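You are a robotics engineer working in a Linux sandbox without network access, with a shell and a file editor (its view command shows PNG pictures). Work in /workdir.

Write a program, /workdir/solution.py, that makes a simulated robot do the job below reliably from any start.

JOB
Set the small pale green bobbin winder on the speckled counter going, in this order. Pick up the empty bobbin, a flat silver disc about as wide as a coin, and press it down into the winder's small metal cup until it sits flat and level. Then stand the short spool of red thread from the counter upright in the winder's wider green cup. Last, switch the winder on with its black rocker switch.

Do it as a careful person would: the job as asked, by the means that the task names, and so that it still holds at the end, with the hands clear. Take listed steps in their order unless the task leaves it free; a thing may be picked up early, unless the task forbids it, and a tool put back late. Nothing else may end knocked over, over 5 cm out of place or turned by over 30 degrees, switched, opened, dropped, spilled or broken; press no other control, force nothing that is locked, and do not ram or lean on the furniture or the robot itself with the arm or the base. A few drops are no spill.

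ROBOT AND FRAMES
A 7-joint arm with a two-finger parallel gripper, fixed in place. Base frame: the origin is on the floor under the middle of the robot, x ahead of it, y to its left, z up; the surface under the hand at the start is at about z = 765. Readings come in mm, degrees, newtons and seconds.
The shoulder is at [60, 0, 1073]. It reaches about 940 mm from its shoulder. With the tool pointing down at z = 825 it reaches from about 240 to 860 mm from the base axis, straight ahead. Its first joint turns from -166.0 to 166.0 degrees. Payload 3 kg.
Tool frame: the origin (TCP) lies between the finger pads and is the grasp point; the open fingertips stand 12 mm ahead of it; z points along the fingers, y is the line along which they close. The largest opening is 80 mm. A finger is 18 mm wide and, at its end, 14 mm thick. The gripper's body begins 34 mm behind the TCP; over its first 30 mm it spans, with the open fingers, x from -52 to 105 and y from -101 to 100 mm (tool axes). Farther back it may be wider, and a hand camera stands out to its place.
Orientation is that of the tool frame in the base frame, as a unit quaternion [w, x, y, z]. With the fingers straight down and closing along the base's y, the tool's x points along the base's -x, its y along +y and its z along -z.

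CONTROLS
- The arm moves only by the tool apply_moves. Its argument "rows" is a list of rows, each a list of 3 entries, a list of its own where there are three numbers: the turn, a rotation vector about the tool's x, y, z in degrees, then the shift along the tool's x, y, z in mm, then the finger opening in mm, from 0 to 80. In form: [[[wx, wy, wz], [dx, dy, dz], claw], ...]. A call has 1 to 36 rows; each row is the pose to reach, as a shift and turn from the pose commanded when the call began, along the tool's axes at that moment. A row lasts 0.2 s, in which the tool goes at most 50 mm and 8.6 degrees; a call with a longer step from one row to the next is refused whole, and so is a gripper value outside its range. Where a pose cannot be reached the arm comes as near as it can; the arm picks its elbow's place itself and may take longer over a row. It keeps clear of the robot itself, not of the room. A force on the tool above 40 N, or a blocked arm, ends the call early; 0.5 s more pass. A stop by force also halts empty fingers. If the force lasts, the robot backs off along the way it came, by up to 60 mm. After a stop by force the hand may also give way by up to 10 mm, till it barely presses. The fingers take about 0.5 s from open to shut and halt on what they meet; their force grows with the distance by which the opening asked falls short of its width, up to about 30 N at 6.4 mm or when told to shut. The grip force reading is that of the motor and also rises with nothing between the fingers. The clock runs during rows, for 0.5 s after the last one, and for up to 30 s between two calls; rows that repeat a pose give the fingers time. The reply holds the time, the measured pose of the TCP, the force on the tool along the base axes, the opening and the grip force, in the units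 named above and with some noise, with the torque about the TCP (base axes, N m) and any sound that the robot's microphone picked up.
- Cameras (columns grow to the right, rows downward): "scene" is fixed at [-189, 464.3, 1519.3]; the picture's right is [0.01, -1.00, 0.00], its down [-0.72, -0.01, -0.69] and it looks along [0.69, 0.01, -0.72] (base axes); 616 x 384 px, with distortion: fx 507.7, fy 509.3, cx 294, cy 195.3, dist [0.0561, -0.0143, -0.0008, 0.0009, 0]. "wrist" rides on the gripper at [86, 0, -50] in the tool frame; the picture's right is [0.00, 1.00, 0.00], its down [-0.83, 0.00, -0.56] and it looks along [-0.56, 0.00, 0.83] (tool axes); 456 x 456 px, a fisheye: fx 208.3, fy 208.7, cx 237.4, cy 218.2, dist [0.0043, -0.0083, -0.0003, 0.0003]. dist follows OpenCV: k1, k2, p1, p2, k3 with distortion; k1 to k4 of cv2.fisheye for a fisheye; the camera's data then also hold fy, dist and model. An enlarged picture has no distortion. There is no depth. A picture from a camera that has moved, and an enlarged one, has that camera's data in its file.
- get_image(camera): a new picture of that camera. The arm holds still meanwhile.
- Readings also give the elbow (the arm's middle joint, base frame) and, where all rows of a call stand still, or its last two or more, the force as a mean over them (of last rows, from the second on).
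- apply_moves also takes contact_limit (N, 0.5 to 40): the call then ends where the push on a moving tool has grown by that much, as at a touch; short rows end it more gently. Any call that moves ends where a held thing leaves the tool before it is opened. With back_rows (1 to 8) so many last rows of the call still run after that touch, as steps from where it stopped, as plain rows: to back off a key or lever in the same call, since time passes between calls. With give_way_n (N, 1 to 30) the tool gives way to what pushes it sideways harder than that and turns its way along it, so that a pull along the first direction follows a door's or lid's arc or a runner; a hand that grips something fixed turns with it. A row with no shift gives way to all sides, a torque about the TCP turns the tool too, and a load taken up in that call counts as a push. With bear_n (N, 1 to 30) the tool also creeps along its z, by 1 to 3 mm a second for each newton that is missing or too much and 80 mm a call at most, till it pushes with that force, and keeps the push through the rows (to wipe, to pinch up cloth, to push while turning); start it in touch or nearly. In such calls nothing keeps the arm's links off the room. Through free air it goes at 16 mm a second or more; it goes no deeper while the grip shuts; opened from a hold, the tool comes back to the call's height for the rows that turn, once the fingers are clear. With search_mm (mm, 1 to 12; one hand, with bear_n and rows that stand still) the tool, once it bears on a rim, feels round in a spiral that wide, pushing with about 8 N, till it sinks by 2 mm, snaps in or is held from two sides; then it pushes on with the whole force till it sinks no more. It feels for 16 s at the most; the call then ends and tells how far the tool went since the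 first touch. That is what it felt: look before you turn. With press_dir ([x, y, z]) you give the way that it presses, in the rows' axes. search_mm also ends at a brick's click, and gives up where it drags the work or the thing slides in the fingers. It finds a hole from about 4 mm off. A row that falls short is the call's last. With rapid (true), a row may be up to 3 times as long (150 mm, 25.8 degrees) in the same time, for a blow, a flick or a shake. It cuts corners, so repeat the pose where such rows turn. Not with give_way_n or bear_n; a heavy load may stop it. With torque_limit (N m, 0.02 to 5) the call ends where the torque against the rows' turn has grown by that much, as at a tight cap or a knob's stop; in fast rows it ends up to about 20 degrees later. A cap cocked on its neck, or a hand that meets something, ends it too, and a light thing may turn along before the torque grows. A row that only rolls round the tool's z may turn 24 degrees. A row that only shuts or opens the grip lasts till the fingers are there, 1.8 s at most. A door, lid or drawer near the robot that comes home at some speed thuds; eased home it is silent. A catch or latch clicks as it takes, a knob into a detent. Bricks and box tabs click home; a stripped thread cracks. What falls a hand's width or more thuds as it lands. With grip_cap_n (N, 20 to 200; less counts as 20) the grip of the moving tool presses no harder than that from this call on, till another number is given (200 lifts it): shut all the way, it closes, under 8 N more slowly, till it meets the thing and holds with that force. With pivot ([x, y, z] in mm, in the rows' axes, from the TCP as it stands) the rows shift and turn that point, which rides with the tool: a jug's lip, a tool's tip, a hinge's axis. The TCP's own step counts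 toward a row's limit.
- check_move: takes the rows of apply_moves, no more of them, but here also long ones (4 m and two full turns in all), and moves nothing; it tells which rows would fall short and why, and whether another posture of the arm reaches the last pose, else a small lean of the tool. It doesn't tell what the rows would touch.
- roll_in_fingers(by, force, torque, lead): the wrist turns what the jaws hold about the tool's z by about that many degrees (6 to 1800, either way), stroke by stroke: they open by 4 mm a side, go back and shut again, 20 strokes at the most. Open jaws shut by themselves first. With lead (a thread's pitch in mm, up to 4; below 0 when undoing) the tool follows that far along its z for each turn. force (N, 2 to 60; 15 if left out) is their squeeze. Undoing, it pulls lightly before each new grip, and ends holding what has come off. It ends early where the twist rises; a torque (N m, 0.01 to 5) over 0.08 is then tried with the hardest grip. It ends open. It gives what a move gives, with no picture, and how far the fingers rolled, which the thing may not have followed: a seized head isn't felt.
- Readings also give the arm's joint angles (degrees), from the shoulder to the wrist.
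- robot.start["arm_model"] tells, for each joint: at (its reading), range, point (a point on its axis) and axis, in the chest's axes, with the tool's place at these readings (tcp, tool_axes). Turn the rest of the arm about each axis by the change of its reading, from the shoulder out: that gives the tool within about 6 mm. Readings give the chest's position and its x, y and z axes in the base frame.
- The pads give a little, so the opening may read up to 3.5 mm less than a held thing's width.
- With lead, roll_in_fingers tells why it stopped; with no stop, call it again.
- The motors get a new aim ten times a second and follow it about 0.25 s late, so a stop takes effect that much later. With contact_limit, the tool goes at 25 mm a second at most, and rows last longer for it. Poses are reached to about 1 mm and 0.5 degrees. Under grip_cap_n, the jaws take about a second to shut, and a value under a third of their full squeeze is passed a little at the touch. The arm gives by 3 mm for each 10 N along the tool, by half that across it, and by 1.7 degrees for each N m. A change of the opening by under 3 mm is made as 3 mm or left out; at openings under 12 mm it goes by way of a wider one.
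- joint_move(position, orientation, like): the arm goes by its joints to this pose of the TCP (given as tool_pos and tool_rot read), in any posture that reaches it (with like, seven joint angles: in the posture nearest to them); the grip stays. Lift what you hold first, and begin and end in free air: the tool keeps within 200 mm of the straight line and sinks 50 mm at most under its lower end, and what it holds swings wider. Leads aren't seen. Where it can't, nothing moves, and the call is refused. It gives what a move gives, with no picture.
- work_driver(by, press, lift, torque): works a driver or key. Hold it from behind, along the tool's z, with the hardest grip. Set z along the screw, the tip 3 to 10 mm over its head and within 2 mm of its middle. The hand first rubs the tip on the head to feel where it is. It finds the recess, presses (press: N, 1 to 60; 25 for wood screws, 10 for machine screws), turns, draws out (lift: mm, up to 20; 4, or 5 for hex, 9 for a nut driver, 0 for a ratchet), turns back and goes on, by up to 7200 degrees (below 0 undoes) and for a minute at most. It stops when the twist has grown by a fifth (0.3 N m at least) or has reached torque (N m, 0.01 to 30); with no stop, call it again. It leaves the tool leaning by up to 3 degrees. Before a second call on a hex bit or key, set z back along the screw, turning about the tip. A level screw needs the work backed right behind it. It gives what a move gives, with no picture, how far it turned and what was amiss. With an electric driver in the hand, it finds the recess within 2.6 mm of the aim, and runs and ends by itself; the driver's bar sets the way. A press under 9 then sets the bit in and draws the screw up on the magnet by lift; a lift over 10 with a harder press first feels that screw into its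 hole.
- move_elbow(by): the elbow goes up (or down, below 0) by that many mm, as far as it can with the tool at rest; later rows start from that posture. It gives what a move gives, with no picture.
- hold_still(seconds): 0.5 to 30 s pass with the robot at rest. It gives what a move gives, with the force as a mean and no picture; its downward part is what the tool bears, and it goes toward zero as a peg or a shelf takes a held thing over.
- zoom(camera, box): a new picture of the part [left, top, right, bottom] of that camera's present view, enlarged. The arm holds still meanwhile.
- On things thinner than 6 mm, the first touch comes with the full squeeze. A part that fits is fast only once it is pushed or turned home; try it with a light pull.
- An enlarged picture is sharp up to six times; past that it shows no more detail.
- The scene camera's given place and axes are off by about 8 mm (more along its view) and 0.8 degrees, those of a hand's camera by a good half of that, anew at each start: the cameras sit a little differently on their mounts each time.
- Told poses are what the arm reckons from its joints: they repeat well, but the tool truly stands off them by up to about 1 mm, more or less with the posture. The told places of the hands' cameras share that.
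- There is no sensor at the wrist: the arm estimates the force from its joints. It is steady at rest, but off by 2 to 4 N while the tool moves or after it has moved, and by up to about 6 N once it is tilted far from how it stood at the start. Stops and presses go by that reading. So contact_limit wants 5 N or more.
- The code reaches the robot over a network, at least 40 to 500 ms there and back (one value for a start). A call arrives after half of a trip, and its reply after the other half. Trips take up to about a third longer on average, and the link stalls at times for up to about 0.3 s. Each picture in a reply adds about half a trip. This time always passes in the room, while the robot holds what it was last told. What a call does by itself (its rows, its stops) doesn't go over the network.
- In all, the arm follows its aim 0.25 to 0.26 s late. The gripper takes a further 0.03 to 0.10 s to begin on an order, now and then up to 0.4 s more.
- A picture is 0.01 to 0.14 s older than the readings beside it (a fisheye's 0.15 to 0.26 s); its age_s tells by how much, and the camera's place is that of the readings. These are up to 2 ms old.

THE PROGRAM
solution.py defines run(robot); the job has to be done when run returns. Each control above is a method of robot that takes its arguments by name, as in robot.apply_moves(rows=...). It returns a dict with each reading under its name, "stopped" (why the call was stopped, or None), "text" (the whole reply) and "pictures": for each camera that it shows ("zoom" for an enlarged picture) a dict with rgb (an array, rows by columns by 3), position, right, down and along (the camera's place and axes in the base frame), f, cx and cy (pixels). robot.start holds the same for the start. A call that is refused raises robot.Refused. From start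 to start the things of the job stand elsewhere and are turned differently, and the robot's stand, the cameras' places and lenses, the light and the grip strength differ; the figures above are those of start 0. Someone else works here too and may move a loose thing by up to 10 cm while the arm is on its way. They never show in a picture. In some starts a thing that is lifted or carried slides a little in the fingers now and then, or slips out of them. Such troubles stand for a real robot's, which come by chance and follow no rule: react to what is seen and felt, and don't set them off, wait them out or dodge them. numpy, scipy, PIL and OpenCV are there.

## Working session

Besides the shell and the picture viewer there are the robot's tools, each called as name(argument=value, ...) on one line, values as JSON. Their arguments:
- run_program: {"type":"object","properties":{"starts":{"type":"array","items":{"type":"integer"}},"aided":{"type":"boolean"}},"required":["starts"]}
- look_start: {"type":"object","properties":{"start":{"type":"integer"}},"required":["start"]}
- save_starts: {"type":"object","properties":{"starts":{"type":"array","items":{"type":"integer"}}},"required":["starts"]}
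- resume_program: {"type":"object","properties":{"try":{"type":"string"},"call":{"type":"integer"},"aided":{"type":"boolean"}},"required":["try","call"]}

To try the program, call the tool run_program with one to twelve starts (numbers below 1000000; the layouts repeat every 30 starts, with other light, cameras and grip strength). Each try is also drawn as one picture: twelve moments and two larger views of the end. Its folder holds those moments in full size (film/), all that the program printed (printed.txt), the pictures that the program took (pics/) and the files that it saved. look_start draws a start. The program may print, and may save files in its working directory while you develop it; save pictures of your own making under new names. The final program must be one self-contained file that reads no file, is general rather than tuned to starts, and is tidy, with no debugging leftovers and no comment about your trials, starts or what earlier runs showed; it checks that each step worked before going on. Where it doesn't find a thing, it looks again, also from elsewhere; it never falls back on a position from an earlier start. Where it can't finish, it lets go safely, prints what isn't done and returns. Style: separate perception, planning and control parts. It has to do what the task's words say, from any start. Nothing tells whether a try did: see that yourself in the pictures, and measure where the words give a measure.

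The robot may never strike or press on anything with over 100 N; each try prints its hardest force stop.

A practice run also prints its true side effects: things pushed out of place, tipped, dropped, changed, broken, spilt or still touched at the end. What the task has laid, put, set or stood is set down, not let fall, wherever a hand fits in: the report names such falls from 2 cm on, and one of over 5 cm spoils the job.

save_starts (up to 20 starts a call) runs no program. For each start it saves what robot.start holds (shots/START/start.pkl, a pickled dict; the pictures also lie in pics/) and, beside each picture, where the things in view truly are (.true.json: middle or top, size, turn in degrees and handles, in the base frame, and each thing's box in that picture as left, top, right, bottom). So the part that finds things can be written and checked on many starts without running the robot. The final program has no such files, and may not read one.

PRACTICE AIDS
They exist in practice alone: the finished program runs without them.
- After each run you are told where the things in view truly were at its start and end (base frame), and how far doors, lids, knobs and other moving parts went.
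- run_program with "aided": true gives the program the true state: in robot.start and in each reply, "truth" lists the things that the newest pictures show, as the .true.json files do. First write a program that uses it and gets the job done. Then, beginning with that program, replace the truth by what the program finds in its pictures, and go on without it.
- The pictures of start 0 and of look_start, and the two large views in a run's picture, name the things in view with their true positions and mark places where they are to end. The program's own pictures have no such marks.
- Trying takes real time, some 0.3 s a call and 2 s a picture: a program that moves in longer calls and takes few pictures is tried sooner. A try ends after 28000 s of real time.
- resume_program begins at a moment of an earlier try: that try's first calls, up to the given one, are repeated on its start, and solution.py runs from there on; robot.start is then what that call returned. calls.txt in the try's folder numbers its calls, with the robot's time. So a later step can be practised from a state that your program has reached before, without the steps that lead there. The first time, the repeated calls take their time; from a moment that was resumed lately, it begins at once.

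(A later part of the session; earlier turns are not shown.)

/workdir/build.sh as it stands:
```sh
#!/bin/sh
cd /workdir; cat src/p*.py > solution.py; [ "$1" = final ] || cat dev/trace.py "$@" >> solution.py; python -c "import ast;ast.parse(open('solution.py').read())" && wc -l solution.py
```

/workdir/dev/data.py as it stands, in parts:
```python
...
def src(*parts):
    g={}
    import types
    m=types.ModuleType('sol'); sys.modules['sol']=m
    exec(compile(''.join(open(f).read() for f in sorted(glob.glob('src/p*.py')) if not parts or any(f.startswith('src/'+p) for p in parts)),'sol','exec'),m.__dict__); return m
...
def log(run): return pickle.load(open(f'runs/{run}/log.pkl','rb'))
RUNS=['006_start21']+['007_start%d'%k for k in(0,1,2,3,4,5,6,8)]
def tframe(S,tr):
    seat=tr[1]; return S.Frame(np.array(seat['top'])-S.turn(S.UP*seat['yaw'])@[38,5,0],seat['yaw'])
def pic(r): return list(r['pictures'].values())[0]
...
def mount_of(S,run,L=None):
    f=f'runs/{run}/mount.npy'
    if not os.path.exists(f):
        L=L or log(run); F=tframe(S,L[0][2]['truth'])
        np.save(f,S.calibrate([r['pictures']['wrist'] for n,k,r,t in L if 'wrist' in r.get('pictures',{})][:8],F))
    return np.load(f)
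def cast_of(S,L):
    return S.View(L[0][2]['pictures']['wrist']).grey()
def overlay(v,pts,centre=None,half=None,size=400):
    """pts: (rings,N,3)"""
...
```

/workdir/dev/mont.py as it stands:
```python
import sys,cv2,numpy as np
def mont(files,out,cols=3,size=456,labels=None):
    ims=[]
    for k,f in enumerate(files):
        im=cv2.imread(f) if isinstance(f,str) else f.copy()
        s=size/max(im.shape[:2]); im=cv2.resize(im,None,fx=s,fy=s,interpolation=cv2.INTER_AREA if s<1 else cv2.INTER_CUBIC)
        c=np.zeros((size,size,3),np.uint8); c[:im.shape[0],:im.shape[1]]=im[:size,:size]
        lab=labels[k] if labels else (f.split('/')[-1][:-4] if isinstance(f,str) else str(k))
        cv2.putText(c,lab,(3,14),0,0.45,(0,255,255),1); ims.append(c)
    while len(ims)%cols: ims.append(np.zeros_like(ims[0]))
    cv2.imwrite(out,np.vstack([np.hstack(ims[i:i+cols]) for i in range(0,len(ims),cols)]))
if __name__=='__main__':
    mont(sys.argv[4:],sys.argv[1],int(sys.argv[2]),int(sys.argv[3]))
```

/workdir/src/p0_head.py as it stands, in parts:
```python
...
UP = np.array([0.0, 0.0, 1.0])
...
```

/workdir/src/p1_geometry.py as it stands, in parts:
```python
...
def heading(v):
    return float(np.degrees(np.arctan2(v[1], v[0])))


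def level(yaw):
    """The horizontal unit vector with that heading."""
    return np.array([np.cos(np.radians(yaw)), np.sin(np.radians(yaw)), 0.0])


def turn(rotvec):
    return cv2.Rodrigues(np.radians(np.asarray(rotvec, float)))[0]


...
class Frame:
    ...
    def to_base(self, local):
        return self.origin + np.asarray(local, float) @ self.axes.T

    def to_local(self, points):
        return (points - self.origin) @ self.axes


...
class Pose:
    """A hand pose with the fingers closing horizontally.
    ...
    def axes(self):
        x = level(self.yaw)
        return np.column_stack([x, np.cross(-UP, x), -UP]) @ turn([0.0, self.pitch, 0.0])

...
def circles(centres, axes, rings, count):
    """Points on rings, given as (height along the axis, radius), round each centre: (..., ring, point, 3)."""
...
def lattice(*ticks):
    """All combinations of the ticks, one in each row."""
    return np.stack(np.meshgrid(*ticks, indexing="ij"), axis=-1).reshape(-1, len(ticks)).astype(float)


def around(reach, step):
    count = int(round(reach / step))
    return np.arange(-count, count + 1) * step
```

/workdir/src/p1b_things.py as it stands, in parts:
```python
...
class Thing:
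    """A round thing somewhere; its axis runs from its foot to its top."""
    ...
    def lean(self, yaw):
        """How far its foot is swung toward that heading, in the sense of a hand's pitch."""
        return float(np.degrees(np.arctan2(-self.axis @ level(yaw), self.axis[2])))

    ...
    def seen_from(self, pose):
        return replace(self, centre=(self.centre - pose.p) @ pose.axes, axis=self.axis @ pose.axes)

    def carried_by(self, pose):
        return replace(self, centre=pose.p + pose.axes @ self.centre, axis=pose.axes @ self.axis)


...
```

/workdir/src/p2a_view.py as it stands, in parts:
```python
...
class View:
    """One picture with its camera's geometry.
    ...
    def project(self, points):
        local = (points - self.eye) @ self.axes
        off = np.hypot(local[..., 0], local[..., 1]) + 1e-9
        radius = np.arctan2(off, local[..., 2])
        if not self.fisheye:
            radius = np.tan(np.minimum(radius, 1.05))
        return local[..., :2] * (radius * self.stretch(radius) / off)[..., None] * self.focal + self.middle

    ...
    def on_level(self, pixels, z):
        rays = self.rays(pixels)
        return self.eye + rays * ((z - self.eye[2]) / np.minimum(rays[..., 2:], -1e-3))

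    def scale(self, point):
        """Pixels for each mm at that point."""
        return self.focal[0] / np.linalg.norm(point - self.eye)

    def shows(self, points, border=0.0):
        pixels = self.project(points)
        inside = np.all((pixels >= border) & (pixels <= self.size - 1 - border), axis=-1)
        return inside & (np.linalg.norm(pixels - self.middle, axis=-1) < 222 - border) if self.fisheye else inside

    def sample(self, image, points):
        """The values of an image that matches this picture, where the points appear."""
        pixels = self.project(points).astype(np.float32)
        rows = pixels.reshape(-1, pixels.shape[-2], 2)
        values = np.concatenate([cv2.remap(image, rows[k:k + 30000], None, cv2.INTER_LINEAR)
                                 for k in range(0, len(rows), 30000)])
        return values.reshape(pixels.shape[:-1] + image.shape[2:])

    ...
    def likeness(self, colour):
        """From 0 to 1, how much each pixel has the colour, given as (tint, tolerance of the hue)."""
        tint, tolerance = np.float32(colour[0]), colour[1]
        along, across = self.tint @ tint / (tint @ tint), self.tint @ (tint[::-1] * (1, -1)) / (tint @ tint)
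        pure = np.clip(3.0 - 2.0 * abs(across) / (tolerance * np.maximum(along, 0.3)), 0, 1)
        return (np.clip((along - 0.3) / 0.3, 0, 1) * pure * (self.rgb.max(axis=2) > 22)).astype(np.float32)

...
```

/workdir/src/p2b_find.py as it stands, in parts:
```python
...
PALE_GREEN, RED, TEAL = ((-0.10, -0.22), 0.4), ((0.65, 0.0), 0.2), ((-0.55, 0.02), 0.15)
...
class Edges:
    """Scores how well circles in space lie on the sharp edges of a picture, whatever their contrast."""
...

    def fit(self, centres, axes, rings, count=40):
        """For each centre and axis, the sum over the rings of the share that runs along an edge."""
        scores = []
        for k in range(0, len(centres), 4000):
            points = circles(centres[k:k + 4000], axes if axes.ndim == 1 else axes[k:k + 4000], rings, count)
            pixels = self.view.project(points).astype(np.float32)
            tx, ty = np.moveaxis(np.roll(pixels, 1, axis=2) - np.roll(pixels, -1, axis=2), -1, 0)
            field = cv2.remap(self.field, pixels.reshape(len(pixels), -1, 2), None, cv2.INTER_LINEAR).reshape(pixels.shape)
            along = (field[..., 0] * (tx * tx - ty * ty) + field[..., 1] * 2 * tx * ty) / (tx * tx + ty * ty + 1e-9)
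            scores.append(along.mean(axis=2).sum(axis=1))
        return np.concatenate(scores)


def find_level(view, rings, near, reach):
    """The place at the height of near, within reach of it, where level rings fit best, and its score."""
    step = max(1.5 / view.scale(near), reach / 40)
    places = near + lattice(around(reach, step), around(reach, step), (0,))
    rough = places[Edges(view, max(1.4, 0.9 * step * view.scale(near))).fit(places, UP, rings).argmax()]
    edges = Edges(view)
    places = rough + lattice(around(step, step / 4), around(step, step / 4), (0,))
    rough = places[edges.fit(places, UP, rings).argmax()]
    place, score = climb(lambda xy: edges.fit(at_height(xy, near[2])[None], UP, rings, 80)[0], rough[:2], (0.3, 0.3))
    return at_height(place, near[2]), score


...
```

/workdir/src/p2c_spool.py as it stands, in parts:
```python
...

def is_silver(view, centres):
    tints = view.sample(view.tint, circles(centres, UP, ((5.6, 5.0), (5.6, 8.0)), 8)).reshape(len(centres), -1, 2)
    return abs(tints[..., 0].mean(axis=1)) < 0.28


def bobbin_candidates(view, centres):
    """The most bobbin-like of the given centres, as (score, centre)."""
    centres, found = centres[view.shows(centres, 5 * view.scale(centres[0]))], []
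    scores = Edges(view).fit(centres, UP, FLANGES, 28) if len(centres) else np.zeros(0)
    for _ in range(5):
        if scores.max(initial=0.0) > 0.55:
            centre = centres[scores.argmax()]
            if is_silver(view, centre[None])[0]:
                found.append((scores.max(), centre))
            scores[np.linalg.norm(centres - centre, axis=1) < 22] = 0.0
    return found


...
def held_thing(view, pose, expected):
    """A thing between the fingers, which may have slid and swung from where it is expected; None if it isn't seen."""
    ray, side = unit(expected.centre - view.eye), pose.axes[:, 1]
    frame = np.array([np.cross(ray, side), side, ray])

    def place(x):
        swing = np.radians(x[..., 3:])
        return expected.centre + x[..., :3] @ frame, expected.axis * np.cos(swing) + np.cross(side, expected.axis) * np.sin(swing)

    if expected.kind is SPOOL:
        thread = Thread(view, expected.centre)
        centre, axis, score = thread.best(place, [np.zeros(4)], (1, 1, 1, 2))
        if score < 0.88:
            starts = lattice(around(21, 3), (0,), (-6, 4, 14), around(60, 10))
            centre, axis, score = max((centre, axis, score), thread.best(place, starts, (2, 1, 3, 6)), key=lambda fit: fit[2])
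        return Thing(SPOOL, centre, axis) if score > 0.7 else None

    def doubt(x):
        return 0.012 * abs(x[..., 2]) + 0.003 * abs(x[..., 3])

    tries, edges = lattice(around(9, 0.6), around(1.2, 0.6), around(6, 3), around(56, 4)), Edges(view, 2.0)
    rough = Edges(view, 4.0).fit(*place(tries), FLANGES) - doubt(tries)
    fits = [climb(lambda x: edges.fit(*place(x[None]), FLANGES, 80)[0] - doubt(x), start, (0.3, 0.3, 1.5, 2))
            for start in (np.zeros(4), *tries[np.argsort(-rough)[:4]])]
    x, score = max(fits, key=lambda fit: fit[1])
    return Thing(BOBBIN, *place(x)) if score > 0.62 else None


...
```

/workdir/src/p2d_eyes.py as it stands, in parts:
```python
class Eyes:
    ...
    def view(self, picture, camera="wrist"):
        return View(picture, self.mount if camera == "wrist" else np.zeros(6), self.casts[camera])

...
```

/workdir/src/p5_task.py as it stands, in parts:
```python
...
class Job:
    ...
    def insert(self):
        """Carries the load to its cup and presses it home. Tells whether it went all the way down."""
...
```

```bash
cd /workdir && cat > dev/heldtest.py <<'EOF'
import sys; sys.path.insert(0,'dev')
from data import *
S=src('p0','p1','p2a','p2b','p2c')
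from scipy.spatial.transform import Rotation
def pose_of(r,yaw0=0):
    ax=Rotation.from_quat(np.roll(r['tool_rot'],-1)).as_matrix(); yaw=S.heading(ax[:,1])+90
    return S.Pose(np.array(r['tool_pos']),yaw,float(np.degrees(np.arctan2(ax[:,2]@S.level(yaw),-ax[2,2]))))
ims=[];labs=[]
for run in RUNS:
    L=log(run); mount=mount_of(S,run,L); cast=cast_of(S,L); pose=None; held=None
    for i,(n,k,r,t) in enumerate(L):
        if 'tool_pos' in r: pose=pose_of(r)
        if n=='zoom' and t in('bobbin_grasp','bobbin_lift','bobbin_over','bobbin_in'):
            v=S.View(pic(r),mount,cast); tr=r['truth'][0]
            if t=='bobbin_grasp': held=S.Thing(S.BOBBIN,np.array([*tr['centre'][:2],765+5.85]),S.UP).seen_from(pose)
            exp=held.carried_by(pose); t0=time.time()
            got=S.held_thing(v,pose,exp)
            if got is None: print(run,t,None); got=exp
            print(run,t,'pitch %.0f'%pose.pitch,((got.centre-exp.centre)@S.turn(S.UP*pose.yaw)).round(1),'lean %.1f'%got.lean(pose.yaw),'true',((tr['centre']-exp.centre)@S.turn(S.UP*pose.yaw)).round(1),tr['tilt'],'%.1fs'%(time.time()-t0))
            if t in('bobbin_lift','bobbin_over'):
                ims.append(overlay(v,S.circles(got.centre,got.axis,S.FLANGES,24),exp.centre,20,330)); labs.append(run[4:]+t[6:])
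mont(ims,'m0.png',5,330,labs)
EOF
python dev/heldtest.py
```

```text
006_start21 bobbin_grasp pitch 20 [-5.3 -2.3 -4. ] lean -35.0 true [0.  0.  0.1] 0 0.4s
006_start21 bobbin_lift pitch 20 [-2.8 -1.6  1.4] lean -21.8 true [ 0.3 -0.6 -0.2] 0 0.3s
006_start21 bobbin_over pitch 20 [-0.1 -0.8  1.2] lean -0.4 true [ 0.1 -1.4 -0.3] 0 0.4s
006_start21 bobbin_in pitch 20 [-0.1 -1.   1.3] lean -2.7 true [-0.2 -1.4  0.1] 0 0.3s
007_start1 bobbin_grasp pitch 20 [-4.1 -0.7 -0.6] lean -27.3 true [0.  0.  0.1] 0 0.4s
007_start1 bobbin_lift pitch 20 [-4.5 -0.8 -0.5] lean -27.1 true [-0.3 -0.1 -0.1] 0 0.3s
007_start1 bobbin_over pitch 20 [-4.3 -1.   2.6] lean -23.4 true [-0.2 -0.4 -0.3] 0 0.3s
007_start1 bobbin_in pitch 20 [ 0.4 -0.6  1.5] lean -0.5 true [-0.4 -0.3  0.1] 0 0.3s
007_start2 bobbin_grasp pitch 20 [0.3 0.6 1.1] lean -1.3 true [0.  0.  0.1] 0 0.4s
007_start2 bobbin_lift pitch 20 [1.  0.6 1.5] lean -0.5 true [0.3 0.3 0.4] 0 0.3s
007_start2 bobbin_over pitch 20 [0.6 0.5 0.6] lean 0.5 true [-0.4  0.3  0.1] 1 0.3s
007_start2 bobbin_in pitch 20 [1.3 0.6 1.3] lean -1.5 true [ 0.2  0.3 -0.1] 1 0.3s
007_start3 bobbin_grasp pitch 20 [ 1.  -0.7 -0. ] lean -0.2 true [0.  0.  0.1] 0 0.3s
007_start3 bobbin_lift pitch 20 [ 0.8 -0.9  0. ] lean -0.6 true [ 0.1 -0.6 -0.4] 0 0.3s
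007_start3 bobbin_over pitch 20 [ 0.5 -1.1  0.7] lean 0.4 true [-0.7  0.1 -0.8] 0 0.3s
007_start3 bobbin_in pitch 20 [ 0.4 -0.9 -0.1] lean -2.2 true [-0.5  0.4 -0.4] 0 0.3s
007_start6 bobbin_grasp pitch 20 [0.5 0.6 0.8] lean -2.3 true [0.  0.  0.1] 0 0.3s
007_start6 bobbin_lift pitch 20 [0.9 0.9 1.1] lean 0.0 true [0.2 0.4 0.2] 0 0.4s
007_start6 bobbin_over pitch 20 [-3.1  0.3  2.2] lean -24.4 true [-0.2 -0.1 -0.1] 0 0.4s
007_start6 bobbin_in pitch 20 [-3.3  0.3  1.6] lean -26.3 true [-1.   0.3 -0.2] 0 0.3s
007_start8 bobbin_grasp pitch 20 [0.2 0.  1.4] lean -1.8 true [0.  0.  0.1] 0 0.4s
007_start8 bobbin_lift pitch 20 [-0.3  0.4  1.4] lean -2.0 true [-0.5  0.6  0. ] 0 0.3s
007_start8 bobbin_over pitch 20 [ 2.1 -0.  -0.3] lean -3.2 true [ 1.2  0.4 -1.2] 2 0.4s
007_start8 bobbin_in pitch 20 [-1.5 -0.1  0.3] lean -29.6 true [ 1.   0.6 -1.4] 2 0.4s
```

View /workdir/m0.png

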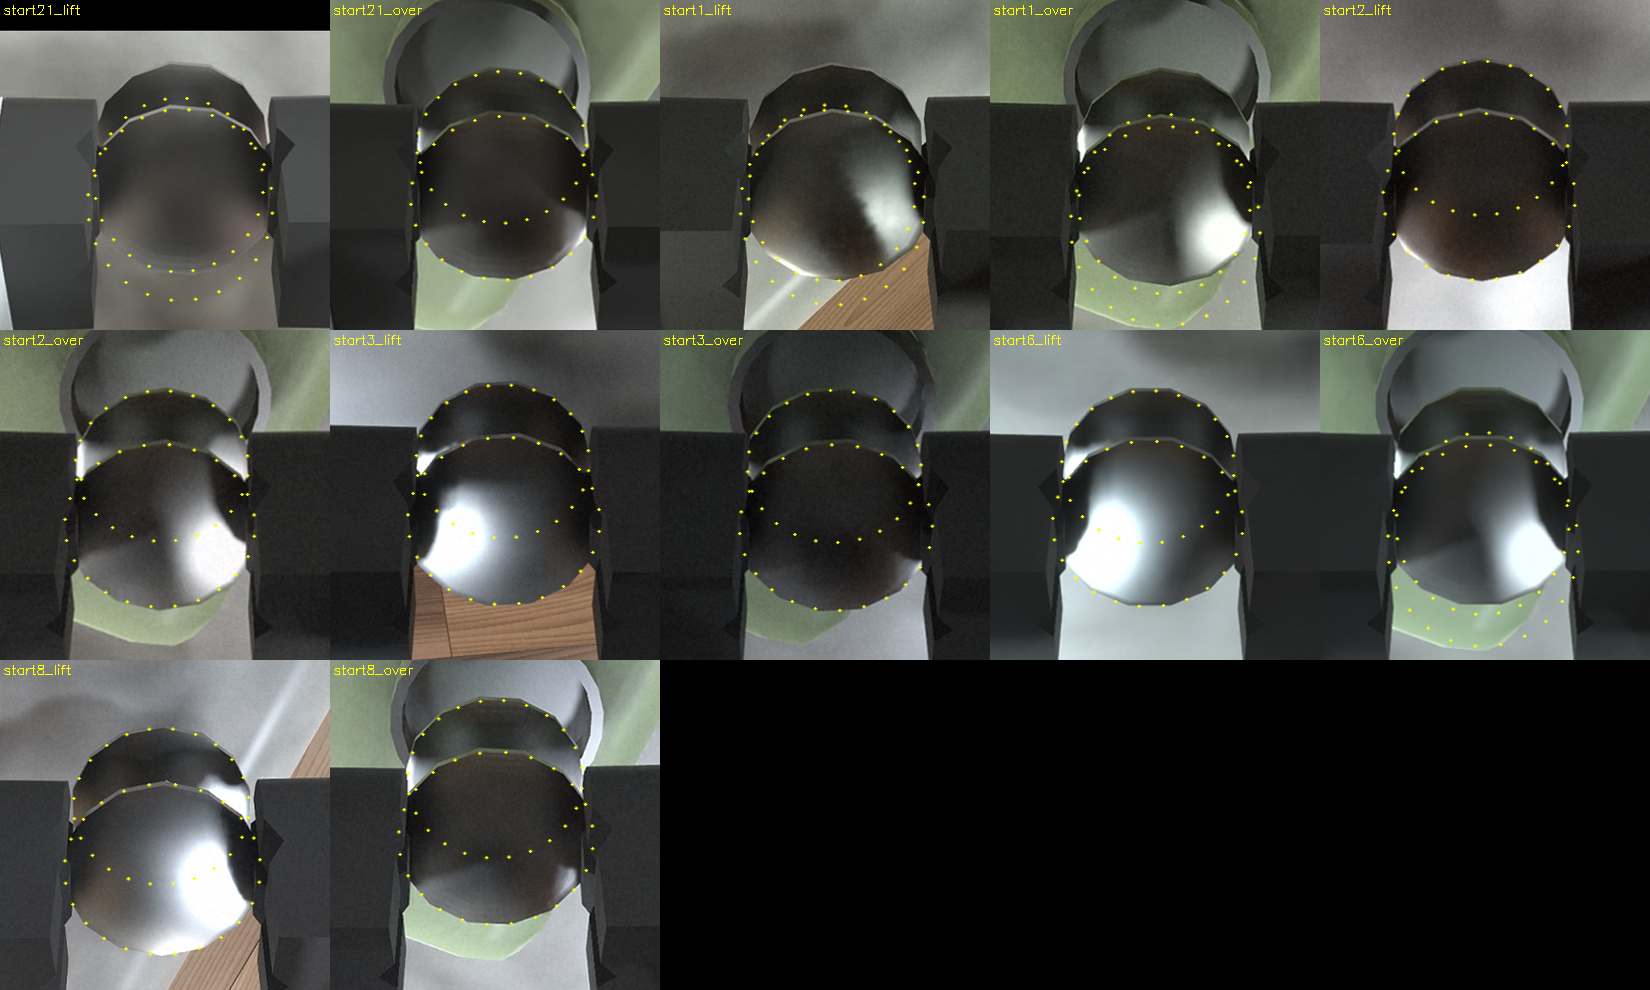

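```bash
cd /workdir && python - <<'EOF'
import re
p='src/p2b_find.py'; s=open(p).read()
old=s[s.index("    def fit(self, centres, axes, rings, count=40):"):s.index("def find_level")]
new='''    def fit(self, centres, axes, rings, count=40):
        """For each centre and axis, the sum over the rings of the share that runs along an edge.

        The first ring is the rim of a solid disc: what it hides of lower rings doesn't count.
        """
        scores, eye, (top, radius) = [], self.view.eye, rings[0]
        lower = np.array([z < top for z, _ in rings])
        for k in range(0, len(centres), 4000):
            centre, axis = centres[k:k + 4000], axes if axes.ndim == 1 else axes[k:k + 4000]
            points = circles(centre, axis, rings, count)
            pixels = self.view.project(points).astype(np.float32)
            tx, ty = np.moveaxis(np.roll(pixels, 1, axis=2) - np.roll(pixels, -1, axis=2), -1, 0)
            field = cv2.remap(self.field, pixels.reshape(len(pixels), -1, 2), None, cv2.INTER_LINEAR).reshape(pixels.shape)
            along = (field[..., 0] * (tx * tx - ty * ty) + field[..., 1] * 2 * tx * ty) / (tx * tx + ty * ty + 1e-9)
            disc, rays, normal = (centre + top * axis - eye)[:, None, None], points[:, lower] - eye, axis[..., None, None, :]
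            crossing = rays * (disc * normal).sum(axis=3, keepdims=True) / (rays * normal).sum(axis=3, keepdims=True)
            along[:, lower] *= np.linalg.norm(crossing - disc, axis=3) > radius + 0.5
            scores.append(along.mean(axis=2).sum(axis=1))
        return np.concatenate(scores)


'''
open(p,'w').write(s.replace(old,new))
EOF
sed -i 's/return Thing(BOBBIN, \*place(x)) if score > 0.62 else None/print("  score %.2f" % score, end=" ")\n    return Thing(BOBBIN, *place(x)) if score > 0.62 else None/' src/p2c_spool.py; python dev/heldtest.py; sed -i '/print("  score/d' src/p2c_spool.py
```

```text
  score 1.28 006_start21 bobbin_grasp pitch 20 [ 1.  -1.6  1.3] lean -0.5 true [0.  0.  0.1] 0 0.5s
  score 1.19 006_start21 bobbin_lift pitch 20 [ 0.8 -2.   1.1] lean 1.2 true [ 0.3 -0.6 -0.2] 0 0.4s
  score 1.20 006_start21 bobbin_over pitch 20 [ 0.  -0.9  1.3] lean 0.3 true [ 0.1 -1.4 -0.3] 0 0.4s
  score 1.02 006_start21 bobbin_in pitch 20 [ 0.1 -1.1  1.6] lean -2.4 true [-0.2 -1.4  0.1] 0 0.4s
  score 1.16 007_start1 bobbin_grasp pitch 20 [ 0.8 -1.2  1.1] lean -0.4 true [0.  0.  0.1] 0 0.4s
  score 1.17 007_start1 bobbin_lift pitch 20 [ 0.1 -1.2  0.8] lean -0.4 true [-0.3 -0.1 -0.1] 0 0.4s
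  score 1.15 007_start1 bobbin_over pitch 20 [-0.3 -0.9  1.1] lean 0.2 true [-0.2 -0.4 -0.3] 0 0.5s
  score 1.01 007_start1 bobbin_in pitch 20 [ 0.5 -1.1  1.9] lean 0.1 true [-0.4 -0.3  0.1] 0 0.5s
  score 1.26 007_start2 bobbin_grasp pitch 20 [0.3 0.6 1. ] lean -1.2 true [0.  0.  0.1] 0 0.4s
  score 1.20 007_start2 bobbin_lift pitch 20 [ 0.1  0.5 -0.1] lean 1.4 true [0.3 0.3 0.4] 0 0.4s
  score 1.10 007_start2 bobbin_over pitch 20 [0.6 0.4 0.7] lean 0.5 true [-0.4  0.3  0.1] 1 0.4s
  score 0.93 007_start2 bobbin_in pitch 20 [1.1 0.6 1. ] lean -1.0 true [ 0.2  0.3 -0.1] 1 0.4s
  score 1.01 007_start3 bobbin_grasp pitch 20 [ 0.5 -1.1 -0.1] lean -3.3 true [0.  0.  0.1] 0 0.4s
  score 1.16 007_start3 bobbin_lift pitch 20 [ 0.  -0.7 -1.3] lean 0.2 true [ 0.1 -0.6 -0.4] 0 0.4s
  score 1.15 007_start3 bobbin_over pitch 20 [ 0.4 -1.1  0.7] lean 0.3 true [-0.7  0.1 -0.8] 0 0.4s
  score 0.98 007_start3 bobbin_in pitch 20 [ 0.3 -1.4  0.1] lean -2.7 true [-0.5  0.4 -0.4] 0 0.4s
  score 1.12 007_start6 bobbin_grasp pitch 20 [0.3 0.5 0.7] lean 3.0 true [0.  0.  0.1] 0 0.5s
  score 1.20 007_start6 bobbin_lift pitch 20 [-0.8  1.  -0.7] lean 0.2 true [0.2 0.4 0.2] 0 0.5s
  score 1.17 007_start6 bobbin_over pitch 20 [0.9 0.5 0.9] lean -0.4 true [-0.2 -0.1 -0.1] 0 0.5s
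  score 1.04 007_start6 bobbin_in pitch 20 [-0.2 -0.1 -1.5] lean -1.4 true [-1.   0.3 -0.2] 0 0.5s
  score 1.15 007_start8 bobbin_grasp pitch 20 [0.3 0.  1.6] lean -0.1 true [0.  0.  0.1] 0 0.4s
  score 1.16 007_start8 bobbin_lift pitch 20 [-0.3  0.4  1.4] lean -0.7 true [-0.5  0.6  0. ] 0 0.3s
  score 1.18 007_start8 bobbin_over pitch 20 [ 2.2  0.  -0.3] lean -2.5 true [ 1.2  0.4 -1.2] 2 0.4s
  score 1.11 007_start8 bobbin_in pitch 20 [ 1.5  0.2 -1.2] lean -5.2 true [ 1.   0.6 -1.4] 2 0.5s
```

```bash
cd /workdir && sed -i 's/return 0.012 \* abs(x\[..., 2\])/return 0.025 * abs(x[..., 2])/' src/p2c_spool.py && cat > dev/bobtest.py <<'EOF'
import sys; sys.path.insert(0,'dev')
from data import *
S=src('p0','p1','p2a','p2b','p2c')
for run in RUNS:
    L=log(run); mount=mount_of(S,run,L); cast=cast_of(S,L); F=tframe(S,L[0][2]['truth'])
    for i,(n,k,r,t) in enumerate(L):
        if n=='zoom' and t in('tile','bobbin_hover','bobbin_set','end'):
            v=S.View(pic(r),mount,cast); tr=r['truth'][0]; c=np.array(tr['centre'],float)
            if t=='tile':
                mid=v.on_level(v.size/2,771); C=mid+S.lattice(S.around(70,1.1),S.around(70,1.1),(0,)); C=C[v.shows(C,5*v.scale(mid))]
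                sc=S.Edges(v).fit(C,S.UP,S.FLANGES,28); d=np.linalg.norm(C-c,axis=1)
                print(run,t,'true %.2f'%sc[d<3].max(initial=0),'false %.2f'%sc[d>22].max(initial=0),F.to_local(C[d>22][sc[d>22].argmax()]).round())
            else:
                c[2]=765+5.85 if t=='bobbin_hover' else 765+46+5.85
                if not v.shows(c,30): continue
                p,s=S.find_level(v,S.FLANGES,c+[3,-4,0],9); q,s2=S.find_level(v,S.FLANGES,c+[28,0,0],6)
                print(run,t,(p-c).round(1),'%.2f'%s,'beside %.2f'%s2)
EOF
python dev/bobtest.py
```

```text
006_start21 tile true 0.00 false 0.34 [-260. -361.    6.]
006_start21 tile true 0.00 false 0.60 [-183.  -74.    6.]
006_start21 tile true 0.00 false 0.95 [  19. -381.    6.]
006_start21 tile true 0.00 false 0.36 [ 24. -29.   6.]
006_start21 tile true 0.00 false 0.36 [ 236. -266.    6.]
006_start21 tile true 0.00 false 0.65 [249. -51.   6.]
006_start21 bobbin_hover [-1.4  0.1  0. ] 1.22 beside 0.07
006_start21 bobbin_set [-0.5 -0.1  0. ] 1.17 beside 0.16
006_start21 end [-2.  -1.1  0. ] 1.11 beside 0.19
007_start0 tile true 0.00 false 0.30 [-196. -432.    6.]
007_start0 tile true 0.00 false 1.11 [-150. -165.    6.]
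007_start0 tile true 0.00 false 0.45 [  27. -431.    6.]
007_start0 tile true 1.02 false 0.27 [ 17. -71.   6.]
007_start0 tile true 0.00 false 0.39 [ 292. -318.    6.]
007_start0 tile true 0.00 false 0.47 [275. -91.   6.]
007_start1 tile true 0.00 false 0.36 [-189. -431.    6.]
007_start1 tile true 0.00 false 0.48 [-185.  -65.    6.]
007_start1 tile true 0.00 false 0.51 [  27. -431.    6.]
007_start1 tile true 0.00 false 1.23 [ -49. -100.    6.]
007_start1 tile true 0.00 false 0.39 [ 294. -318.    6.]
007_start1 tile true 0.00 false 0.55 [276. -90.   6.]
007_start1 bobbin_hover [-0.5 -0.8  0. ] 1.10 beside 0.09
007_start1 bobbin_set [ 1.1 -1.2  0. ] 1.12 beside 0.15
007_start1 end [3.2 0.2 0. ] 1.03 beside 0.23
007_start2 tile true 0.00 false 0.32 [-261. -359.    6.]
007_start2 tile true 0.00 false 0.56 [-184.  -47.    6.]
007_start2 tile true 0.00 false 0.51 [  25. -433.    6.]
007_start2 tile true 0.00 false 0.92 [  88. -108.    6.]
007_start2 tile true 0.00 false 0.38 [ 290. -317.    6.]
007_start2 tile true 0.00 false 0.47 [274. -88.   6.]
007_start2 bobbin_hover [-0.7  0.   0. ] 1.17 beside 0.13
007_start2 bobbin_set [-0.3  0.2  0. ] 1.08 beside 0.09
007_start2 end [-1.1 -1.2  0. ] 0.98 beside 0.17
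007_start3 tile true 0.00 false 1.08 [-177. -337.    6.]
007_start3 tile true 0.00 false 0.48 [-193.  -67.    6.]
007_start3 tile true 0.00 false 0.29 [  13. -303.    6.]
007_start3 tile true 0.00 false 0.24 [ -3. -79.   6.]
007_start3 tile true 0.00 false 0.41 [ 293. -317.    6.]
007_start3 tile true 0.00 false 0.49 [271. -95.   6.]
007_start3 bobbin_hover [ 0.8 -0.4  0. ] 1.02 beside 0.07
007_start3 bobbin_set [ 1.2 -1.5  0. ] 1.08 beside 0.09
007_start3 end [-0.1  1.3  0. ] 1.07 beside 0.36
007_start4 tile true 0.00 false 0.43 [-276. -439.    6.]
007_start4 tile true 0.00 false 0.50 [-192.  -67.    6.]
007_start4 tile true 0.00 false 0.33 [  21. -428.    6.]
007_start4 tile true 0.00 false 0.27 [ -8. -75.   6.]
007_start4 tile true 0.00 false 1.07 [ 211. -375.    6.]
007_start4 tile true 0.00 false 0.51 [276. -88.   6.]
007_start5 tile true 0.00 false 0.36 [-193. -430.    6.]
007_start5 tile true 0.00 false 0.49 [-191.  -68.    6.]
007_start5 tile true 0.00 false 0.78 [  25. -360.    6.]
007_start5 tile true 0.00 false 0.28 [ 21. -57.   6.]
007_start5 tile true 0.00 false 0.37 [ 291. -318.    6.]
007_start5 tile true 0.00 false 0.49 [276. -90.   6.]
007_start6 tile true 0.00 false 0.36 [-260. -358.    6.]
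007_start6 tile true 0.00 false 0.55 [-192.  -70.    6.]
007_start6 tile true 0.54 false 0.56 [  24. -434.    6.]
007_start6 tile true 0.00 false 0.32 [ 23. -55.   6.]
007_start6 tile true 0.00 false 1.05 [ 208. -400.    6.]
007_start6 tile true 0.00 false 0.55 [274. -88.   6.]
007_start6 bobbin_hover [-0.3  0.3  0. ] 1.21 beside 0.16
007_start6 bobbin_set [0.1 0.6 0. ] 1.23 beside 0.12
007_start6 end [-1.1 -2.9  0. ] 1.02 beside 0.15
007_start8 tile true 0.00 false 0.35 [-179. -431.    6.]
007_start8 tile true 0.00 false 0.51 [-194.  -62.    6.]
007_start8 tile true 0.00 false 0.59 [  25. -434.    6.]
007_start8 tile true 0.00 false 0.85 [ -32. -100.    6.]
007_start8 tile true 1.19 false 0.31 [ 275. -340.    6.]
007_start8 tile true 0.00 false 0.53 [273. -92.   6.]
007_start8 bobbin_hover [-1.1  0.9  0. ] 1.14 beside 0.11
007_start8 bobbin_set [ 0.6 -0.1  0. ] 1.20 beside 0.09
007_start8 end [ 0.2 -0.2  0. ] 1.04 beside 0.15
```

```bash
cd /workdir && python - <<'EOF'
import sys; sys.path.insert(0,'dev')
from data import *
S=src('p0','p1','p2a','p2b','p2c')
for run in RUNS:
    L=log(run); F=tframe(S,L[0][2]['truth'])
    print(run,[(x['name'][:8],F.to_local(np.array(x.get('centre',x.get('top')),float)).round().tolist()) for x in L[0][2]['truth'] if 'centre' in x][:3], [len(r['truth']) for n,k,r,t in L if t=='tile' and n=='zoom'])
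EOF
```

```text
006_start21 [('empty bo', [80.0, -181.0, 6.0]), ('thread s', [20.0, -377.0, 21.0]), ('bobbin w', [-0.0, -25.0, 48.0])] [15, 15, 15, 15, 15, 15]
007_start0 [('empty bo', [-10.0, -77.0, 6.0]), ('thread s', [-132.0, -183.0, 21.0]), ('bobbin w', [-0.0, -25.0, 48.0])] [15, 15, 15, 15, 15, 15]
007_start1 [('empty bo', [80.0, -395.0, 6.0]), ('thread s', [-43.0, -122.0, 21.0]), ('bobbin w', [1.0, -24.0, 48.0])] [14, 14, 14, 14, 14, 14]
007_start2 [('empty bo', [111.0, -363.0, 6.0]), ('thread s', [90.0, -105.0, 21.0]), ('bobbin w', [1.0, -24.0, 48.0])] [15, 15, 15, 15, 15, 15]
007_start3 [('empty bo', [-114.0, -404.0, 6.0]), ('thread s', [-158.0, -338.0, 21.0]), ('bobbin w', [-0.0, -25.0, 48.0])] [14, 14, 14, 14, 14, 14]
007_start4 [('empty bo', [-80.0, -72.0, 6.0]), ('thread s', [194.0, -374.0, 21.0]), ('bobbin w', [-0.0, -25.0, 48.0])] [15, 15, 15, 15, 15, 15]
007_start5 [('empty bo', [-93.0, -211.0, 6.0]), ('thread s', [25.0, -359.0, 21.0]), ('bobbin w', [-0.0, -25.0, 48.0])] [15, 15, 15, 15, 15, 15]
007_start6 [('empty bo', [-2.0, -337.0, 6.0]), ('thread s', [194.0, -399.0, 21.0]), ('bobbin w', [1.0, -24.0, 48.0])] [15, 15, 15, 15, 15, 15]
007_start8 [('empty bo', [192.0, -401.0, 6.0]), ('thread s', [-31.0, -98.0, 21.0]), ('bobbin w', [-0.0, -25.0, 48.0])] [15, 15, 15, 15, 15, 15]
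```

```bash
cd /workdir && cat > dev/bobtest2.py <<'EOF'
import sys; sys.path.insert(0,'dev')
from data import *
S=src('p0','p1','p2a','p2b','p2c')
for run in RUNS:
    L=log(run); mount=mount_of(S,run,L); cast=cast_of(S,L); F=tframe(S,L[0][2]['truth'])
    for i,(n,k,r,t) in enumerate(L):
        if n=='zoom' and t in('tile',):
            v=S.View(pic(r),mount,cast); tr=r['truth'][0]; c=np.array(tr['centre'],float)
            mid=v.on_level(v.size/2,771); C=mid+S.lattice(S.around(150,1.1),S.around(150,1.1),(0,)); C=C[v.shows(C,5*v.scale(mid))]
            l=F.to_local(C); C=C[(l[:,1]>-425)&(l[:,0]>-170)&((l[:,0]<190)|(l[:,1]<-330))]
            if len(C)<10: continue
            t0=time.time(); f=S.bobbin_candidates(v,C)
            near=C[np.linalg.norm(C-c,axis=1)<4]
            print(run,'in view' if len(near) else '', '%.2f'%S.Edges(v).fit(near,S.UP,S.FLANGES,28).max() if len(near) else '',[('%.2f'%s,round(np.linalg.norm(p-c))) for s,p in f],'%.1fs'%(time.time()-t0))
EOF
python dev/bobtest2.py | grep -v '  \[\]'
```

```text
006_start21 in view 1.21 [('1.21', 1), ('0.97', 56), ('0.72', 212), ('0.56', 155)] 0.6s
007_start0 in view 1.02 [('1.02', 1), ('0.91', 183), ('0.72', 102)] 0.5s
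007_start1 in view 0.99 [('0.99', 1)] 0.5s
007_start1   [('0.81', 427)] 0.5s
007_start1 in view 0.50 [] 0.3s
007_start2 in view 0.95 [('0.95', 2)] 0.4s
007_start2   [('0.95', 133), ('0.67', 399)] 0.4s
007_start2 in view 0.88 [('0.88', 2)] 0.3s
007_start3 in view 0.98 [('0.98', 1)] 0.2s
007_start3   [('0.98', 254)] 0.4s
007_start4 in view 1.09 [('1.09', 2), ('0.63', 79)] 0.3s
007_start4 in view 1.00 [('1.00', 2), ('0.69', 117)] 0.5s
007_start4   [('0.66', 232)] 0.2s
007_start5 in view 1.12 [('1.12', 0)] 0.2s
007_start5   [('1.00', 171), ('0.61', 242)] 0.4s
007_start6 in view 0.54 [('0.58', 5)] 0.4s
007_start6   [('1.06', 128), ('0.70', 353)] 0.4s
007_start8   [('1.05', 203), ('0.64', 463)] 0.4s
007_start8 in view 1.19 [('1.19', 2)] 0.3s
```

```bash
cd /workdir && cat > dev/bobtest3.py <<'EOF'
import sys; sys.path.insert(0,'dev')
from data import *
S=src('p0','p1','p2a','p2b','p2c')
ims=[];labs=[]
for run in RUNS:
    L=log(run); mount=mount_of(S,run,L); cast=cast_of(S,L); F=tframe(S,L[0][2]['truth'])
    for i,(n,k,r,t) in enumerate(L):
        if n=='zoom' and t in('tile',):
            v=S.View(pic(r),mount,cast); tr=r['truth'][0]; c=np.array(tr['centre'],float)
            mid=v.on_level(v.size/2,771); C=mid+S.lattice(S.around(150,1.1),S.around(150,1.1),(0,)); C=C[v.shows(C,5*v.scale(mid))]
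            l=F.to_local(C); C=C[(l[:,1]>-425)&(l[:,0]>-170)&((l[:,0]<190)|(l[:,1]<-330))]
            if len(C)<10: continue
            for s,p in S.bobbin_candidates(v,C):
                ims.append(overlay(v,S.circles(p,S.UP,S.FLANGES,12),p,35,220)); labs.append('%s %.2f %s'%('T' if np.linalg.norm(p-c)<6 else 'F',s,F.to_local(p)[:2].round().astype(int)))
mont(ims,'m0.png',7,220,labs)
EOF
python dev/bobtest3.py
```

```text
(no output)
```

View /workdir/m0.png

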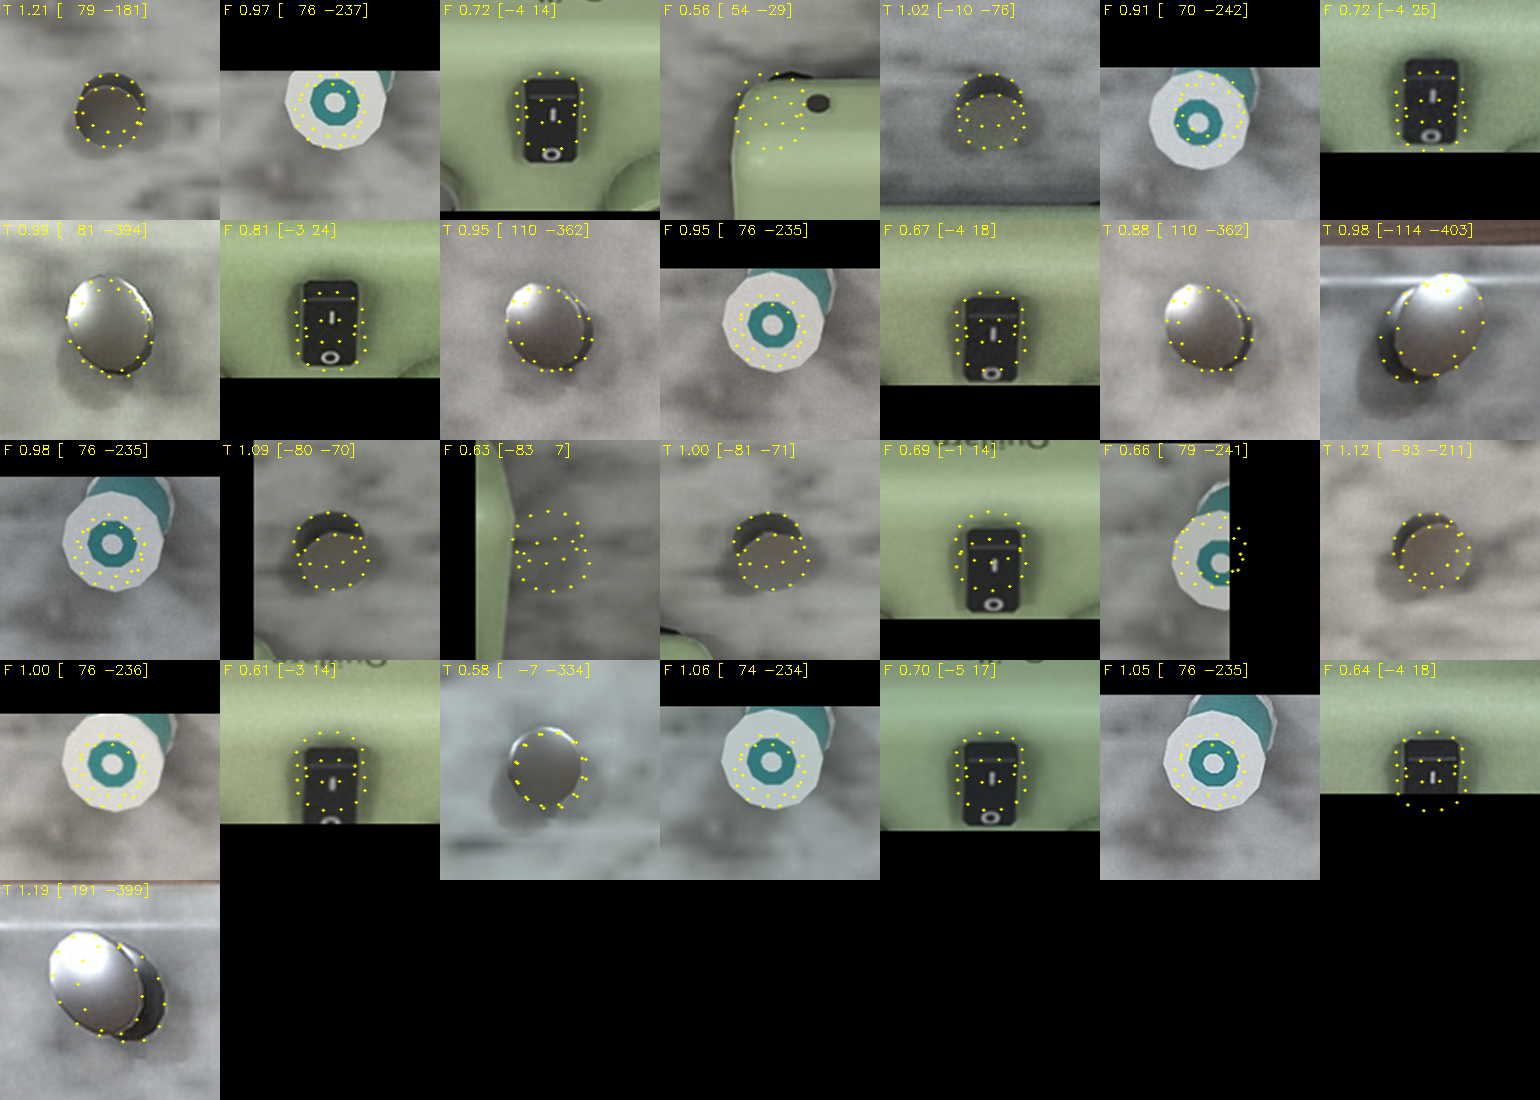

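```bash
cd /workdir && python - <<'EOF'
p='src/p2c_spool.py'; s=open(p).read()
old=s[s.index("def is_silver"):s.index("def bobbin_candidates")]
new='''def is_silver(view, centre):
    """Whether the face of a bobbin there is free of the strong colours that a spool's label has."""
    tints = view.sample(view.tint, circles(centre, UP, [(5.6, radius) for radius in (2, 4, 6, 8)], 12))
    return np.mean(abs(tints[..., 0]) > 0.36) < 0.15


'''
s=s.replace(old,new).replace("is_silver(view, centre[None])[0]","is_silver(view, centre)")
open(p,'w').write(s)
EOF
cat > dev/bobtest4.py <<'EOF'
import sys; sys.path.insert(0,'dev')
from data import *
S=src('p0','p1','p2a','p2b','p2c')
for run in RUNS:
    L=log(run); mount=mount_of(S,run,L); cast=cast_of(S,L); F=tframe(S,L[0][2]['truth']); out=[]
    for i,(n,k,r,t) in enumerate(L):
        if n=='zoom' and t in('winder',):
            v=S.View(pic(r),mount,cast)
            for name,q in(('rocker',(0,-25,49)),('metal',(38,5,51.85)),('green',(-35,10,49)),('post',(0,30,49))):
                p,s=S.find_level(v,S.FLANGES,F.to_base(q),9); out.append('%s %.2f'%(name,s))
        if n=='zoom' and t in('bobbin_hover','bobbin_set','end','bobbin_over','bobbin_lift'):
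            v=S.View(pic(r),mount,cast); c=np.array(r['truth'][0]['centre'],float)
            tints = v.sample(v.tint, S.circles(c, S.UP, [(5.6, radius) for radius in (2, 4, 6, 8)], 12))
            out.append('[%.2f %.2f]'%(np.percentile(tints[...,0],15),np.percentile(tints[...,0],85)))
    print(run,*out)
EOF
python dev/bobtest4.py; python dev/bobtest2.py | grep -v '  \[\]'
```

```text
006_start21 rocker 0.51 metal 0.71 green 0.75 post 0.29 [0.02 0.06] [0.01 0.05] [0.03 0.10] [-0.02 0.02] [0.02 0.08]
007_start0 rocker 0.46 metal 0.44 green 0.66 post 0.32
007_start1 rocker 0.53 metal 0.49 green 0.64 post 0.31 [-0.04 0.02] [-0.03 0.09] [-0.03 0.05] [-0.02 0.02] [-0.00 0.09]
007_start2 rocker 0.47 metal 0.39 green 0.69 post 0.30 [-0.03 0.01] [0.06 0.16] [-0.02 0.03] [-0.02 0.00] [0.01 0.09]
007_start3 rocker 0.48 metal 0.52 green 0.65 post 0.25 [-0.03 0.02] [-0.04 0.03] [0.01 0.10] [-0.02 0.01] [-0.00 0.09]
007_start4 rocker 0.56 metal 0.60 green 0.80 post 0.32
007_start5 rocker 0.48 metal 0.54 green 0.71 post 0.26
007_start6 rocker 0.54 metal 0.68 green 0.78 post 0.28 [-0.03 0.00] [-0.04 0.06] [-0.02 0.02] [-0.02 0.01] [0.02 0.08]
007_start8 rocker 0.43 metal 0.45 green 0.64 post 0.24 [-0.03 0.05] [-0.04 0.02] [0.00 0.05] [-0.03 0.01] [-0.01 0.07]
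006_start21 in view 1.21 [('1.21', 1), ('0.72', 212), ('0.56', 155)] 0.6s
007_start0 in view 1.02 [('1.02', 1), ('0.72', 102)] 0.5s
007_start1 in view 0.99 [('0.99', 1)] 0.4s
007_start1   [('0.81', 427)] 0.4s
007_start1 in view 0.50 [] 0.3s
007_start2 in view 0.95 [('0.95', 2)] 0.3s
007_start2   [('0.67', 399)] 0.4s
007_start2 in view 0.88 [('0.88', 2)] 0.3s
007_start3 in view 0.98 [('0.98', 1)] 0.2s
007_start4 in view 1.09 [('1.09', 2), ('0.63', 79)] 0.2s
007_start4 in view 1.00 [('1.00', 2), ('0.69', 117)] 0.5s
007_start5 in view 1.12 [('1.12', 0)] 0.3s
007_start5   [('0.61', 242)] 0.7s
007_start6 in view 0.54 [('0.58', 5)] 0.4s
007_start6   [('0.70', 353)] 0.4s
007_start8   [('0.64', 463)] 0.5s
007_start8 in view 1.19 [('1.19', 2)] 0.3s
```

```bash
cd /workdir && python - <<'EOF'
p='src/p2c_spool.py'; s=open(p).read()
old=s[s.index("def is_silver"):s.index("def bobbin_candidates")]
new='''def is_silver(view, centre):
    """Whether the face of a bobbin there is free of the colours of a spool's label and of the winder."""
    face = circles(centre, UP, [(5.6, radius) for radius in (2, 4, 6, 8)], 12)
    return (np.mean(abs(view.sample(view.tint, face)[..., 0]) > 0.36) < 0.15
            and view.sample(view.likeness(PALE_GREEN), face).mean() < 0.6)


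'''
s=s.replace(old,new)
open(p,'w').write(s)
EOF
./build.sh
```

```text
1446 solution.py
```

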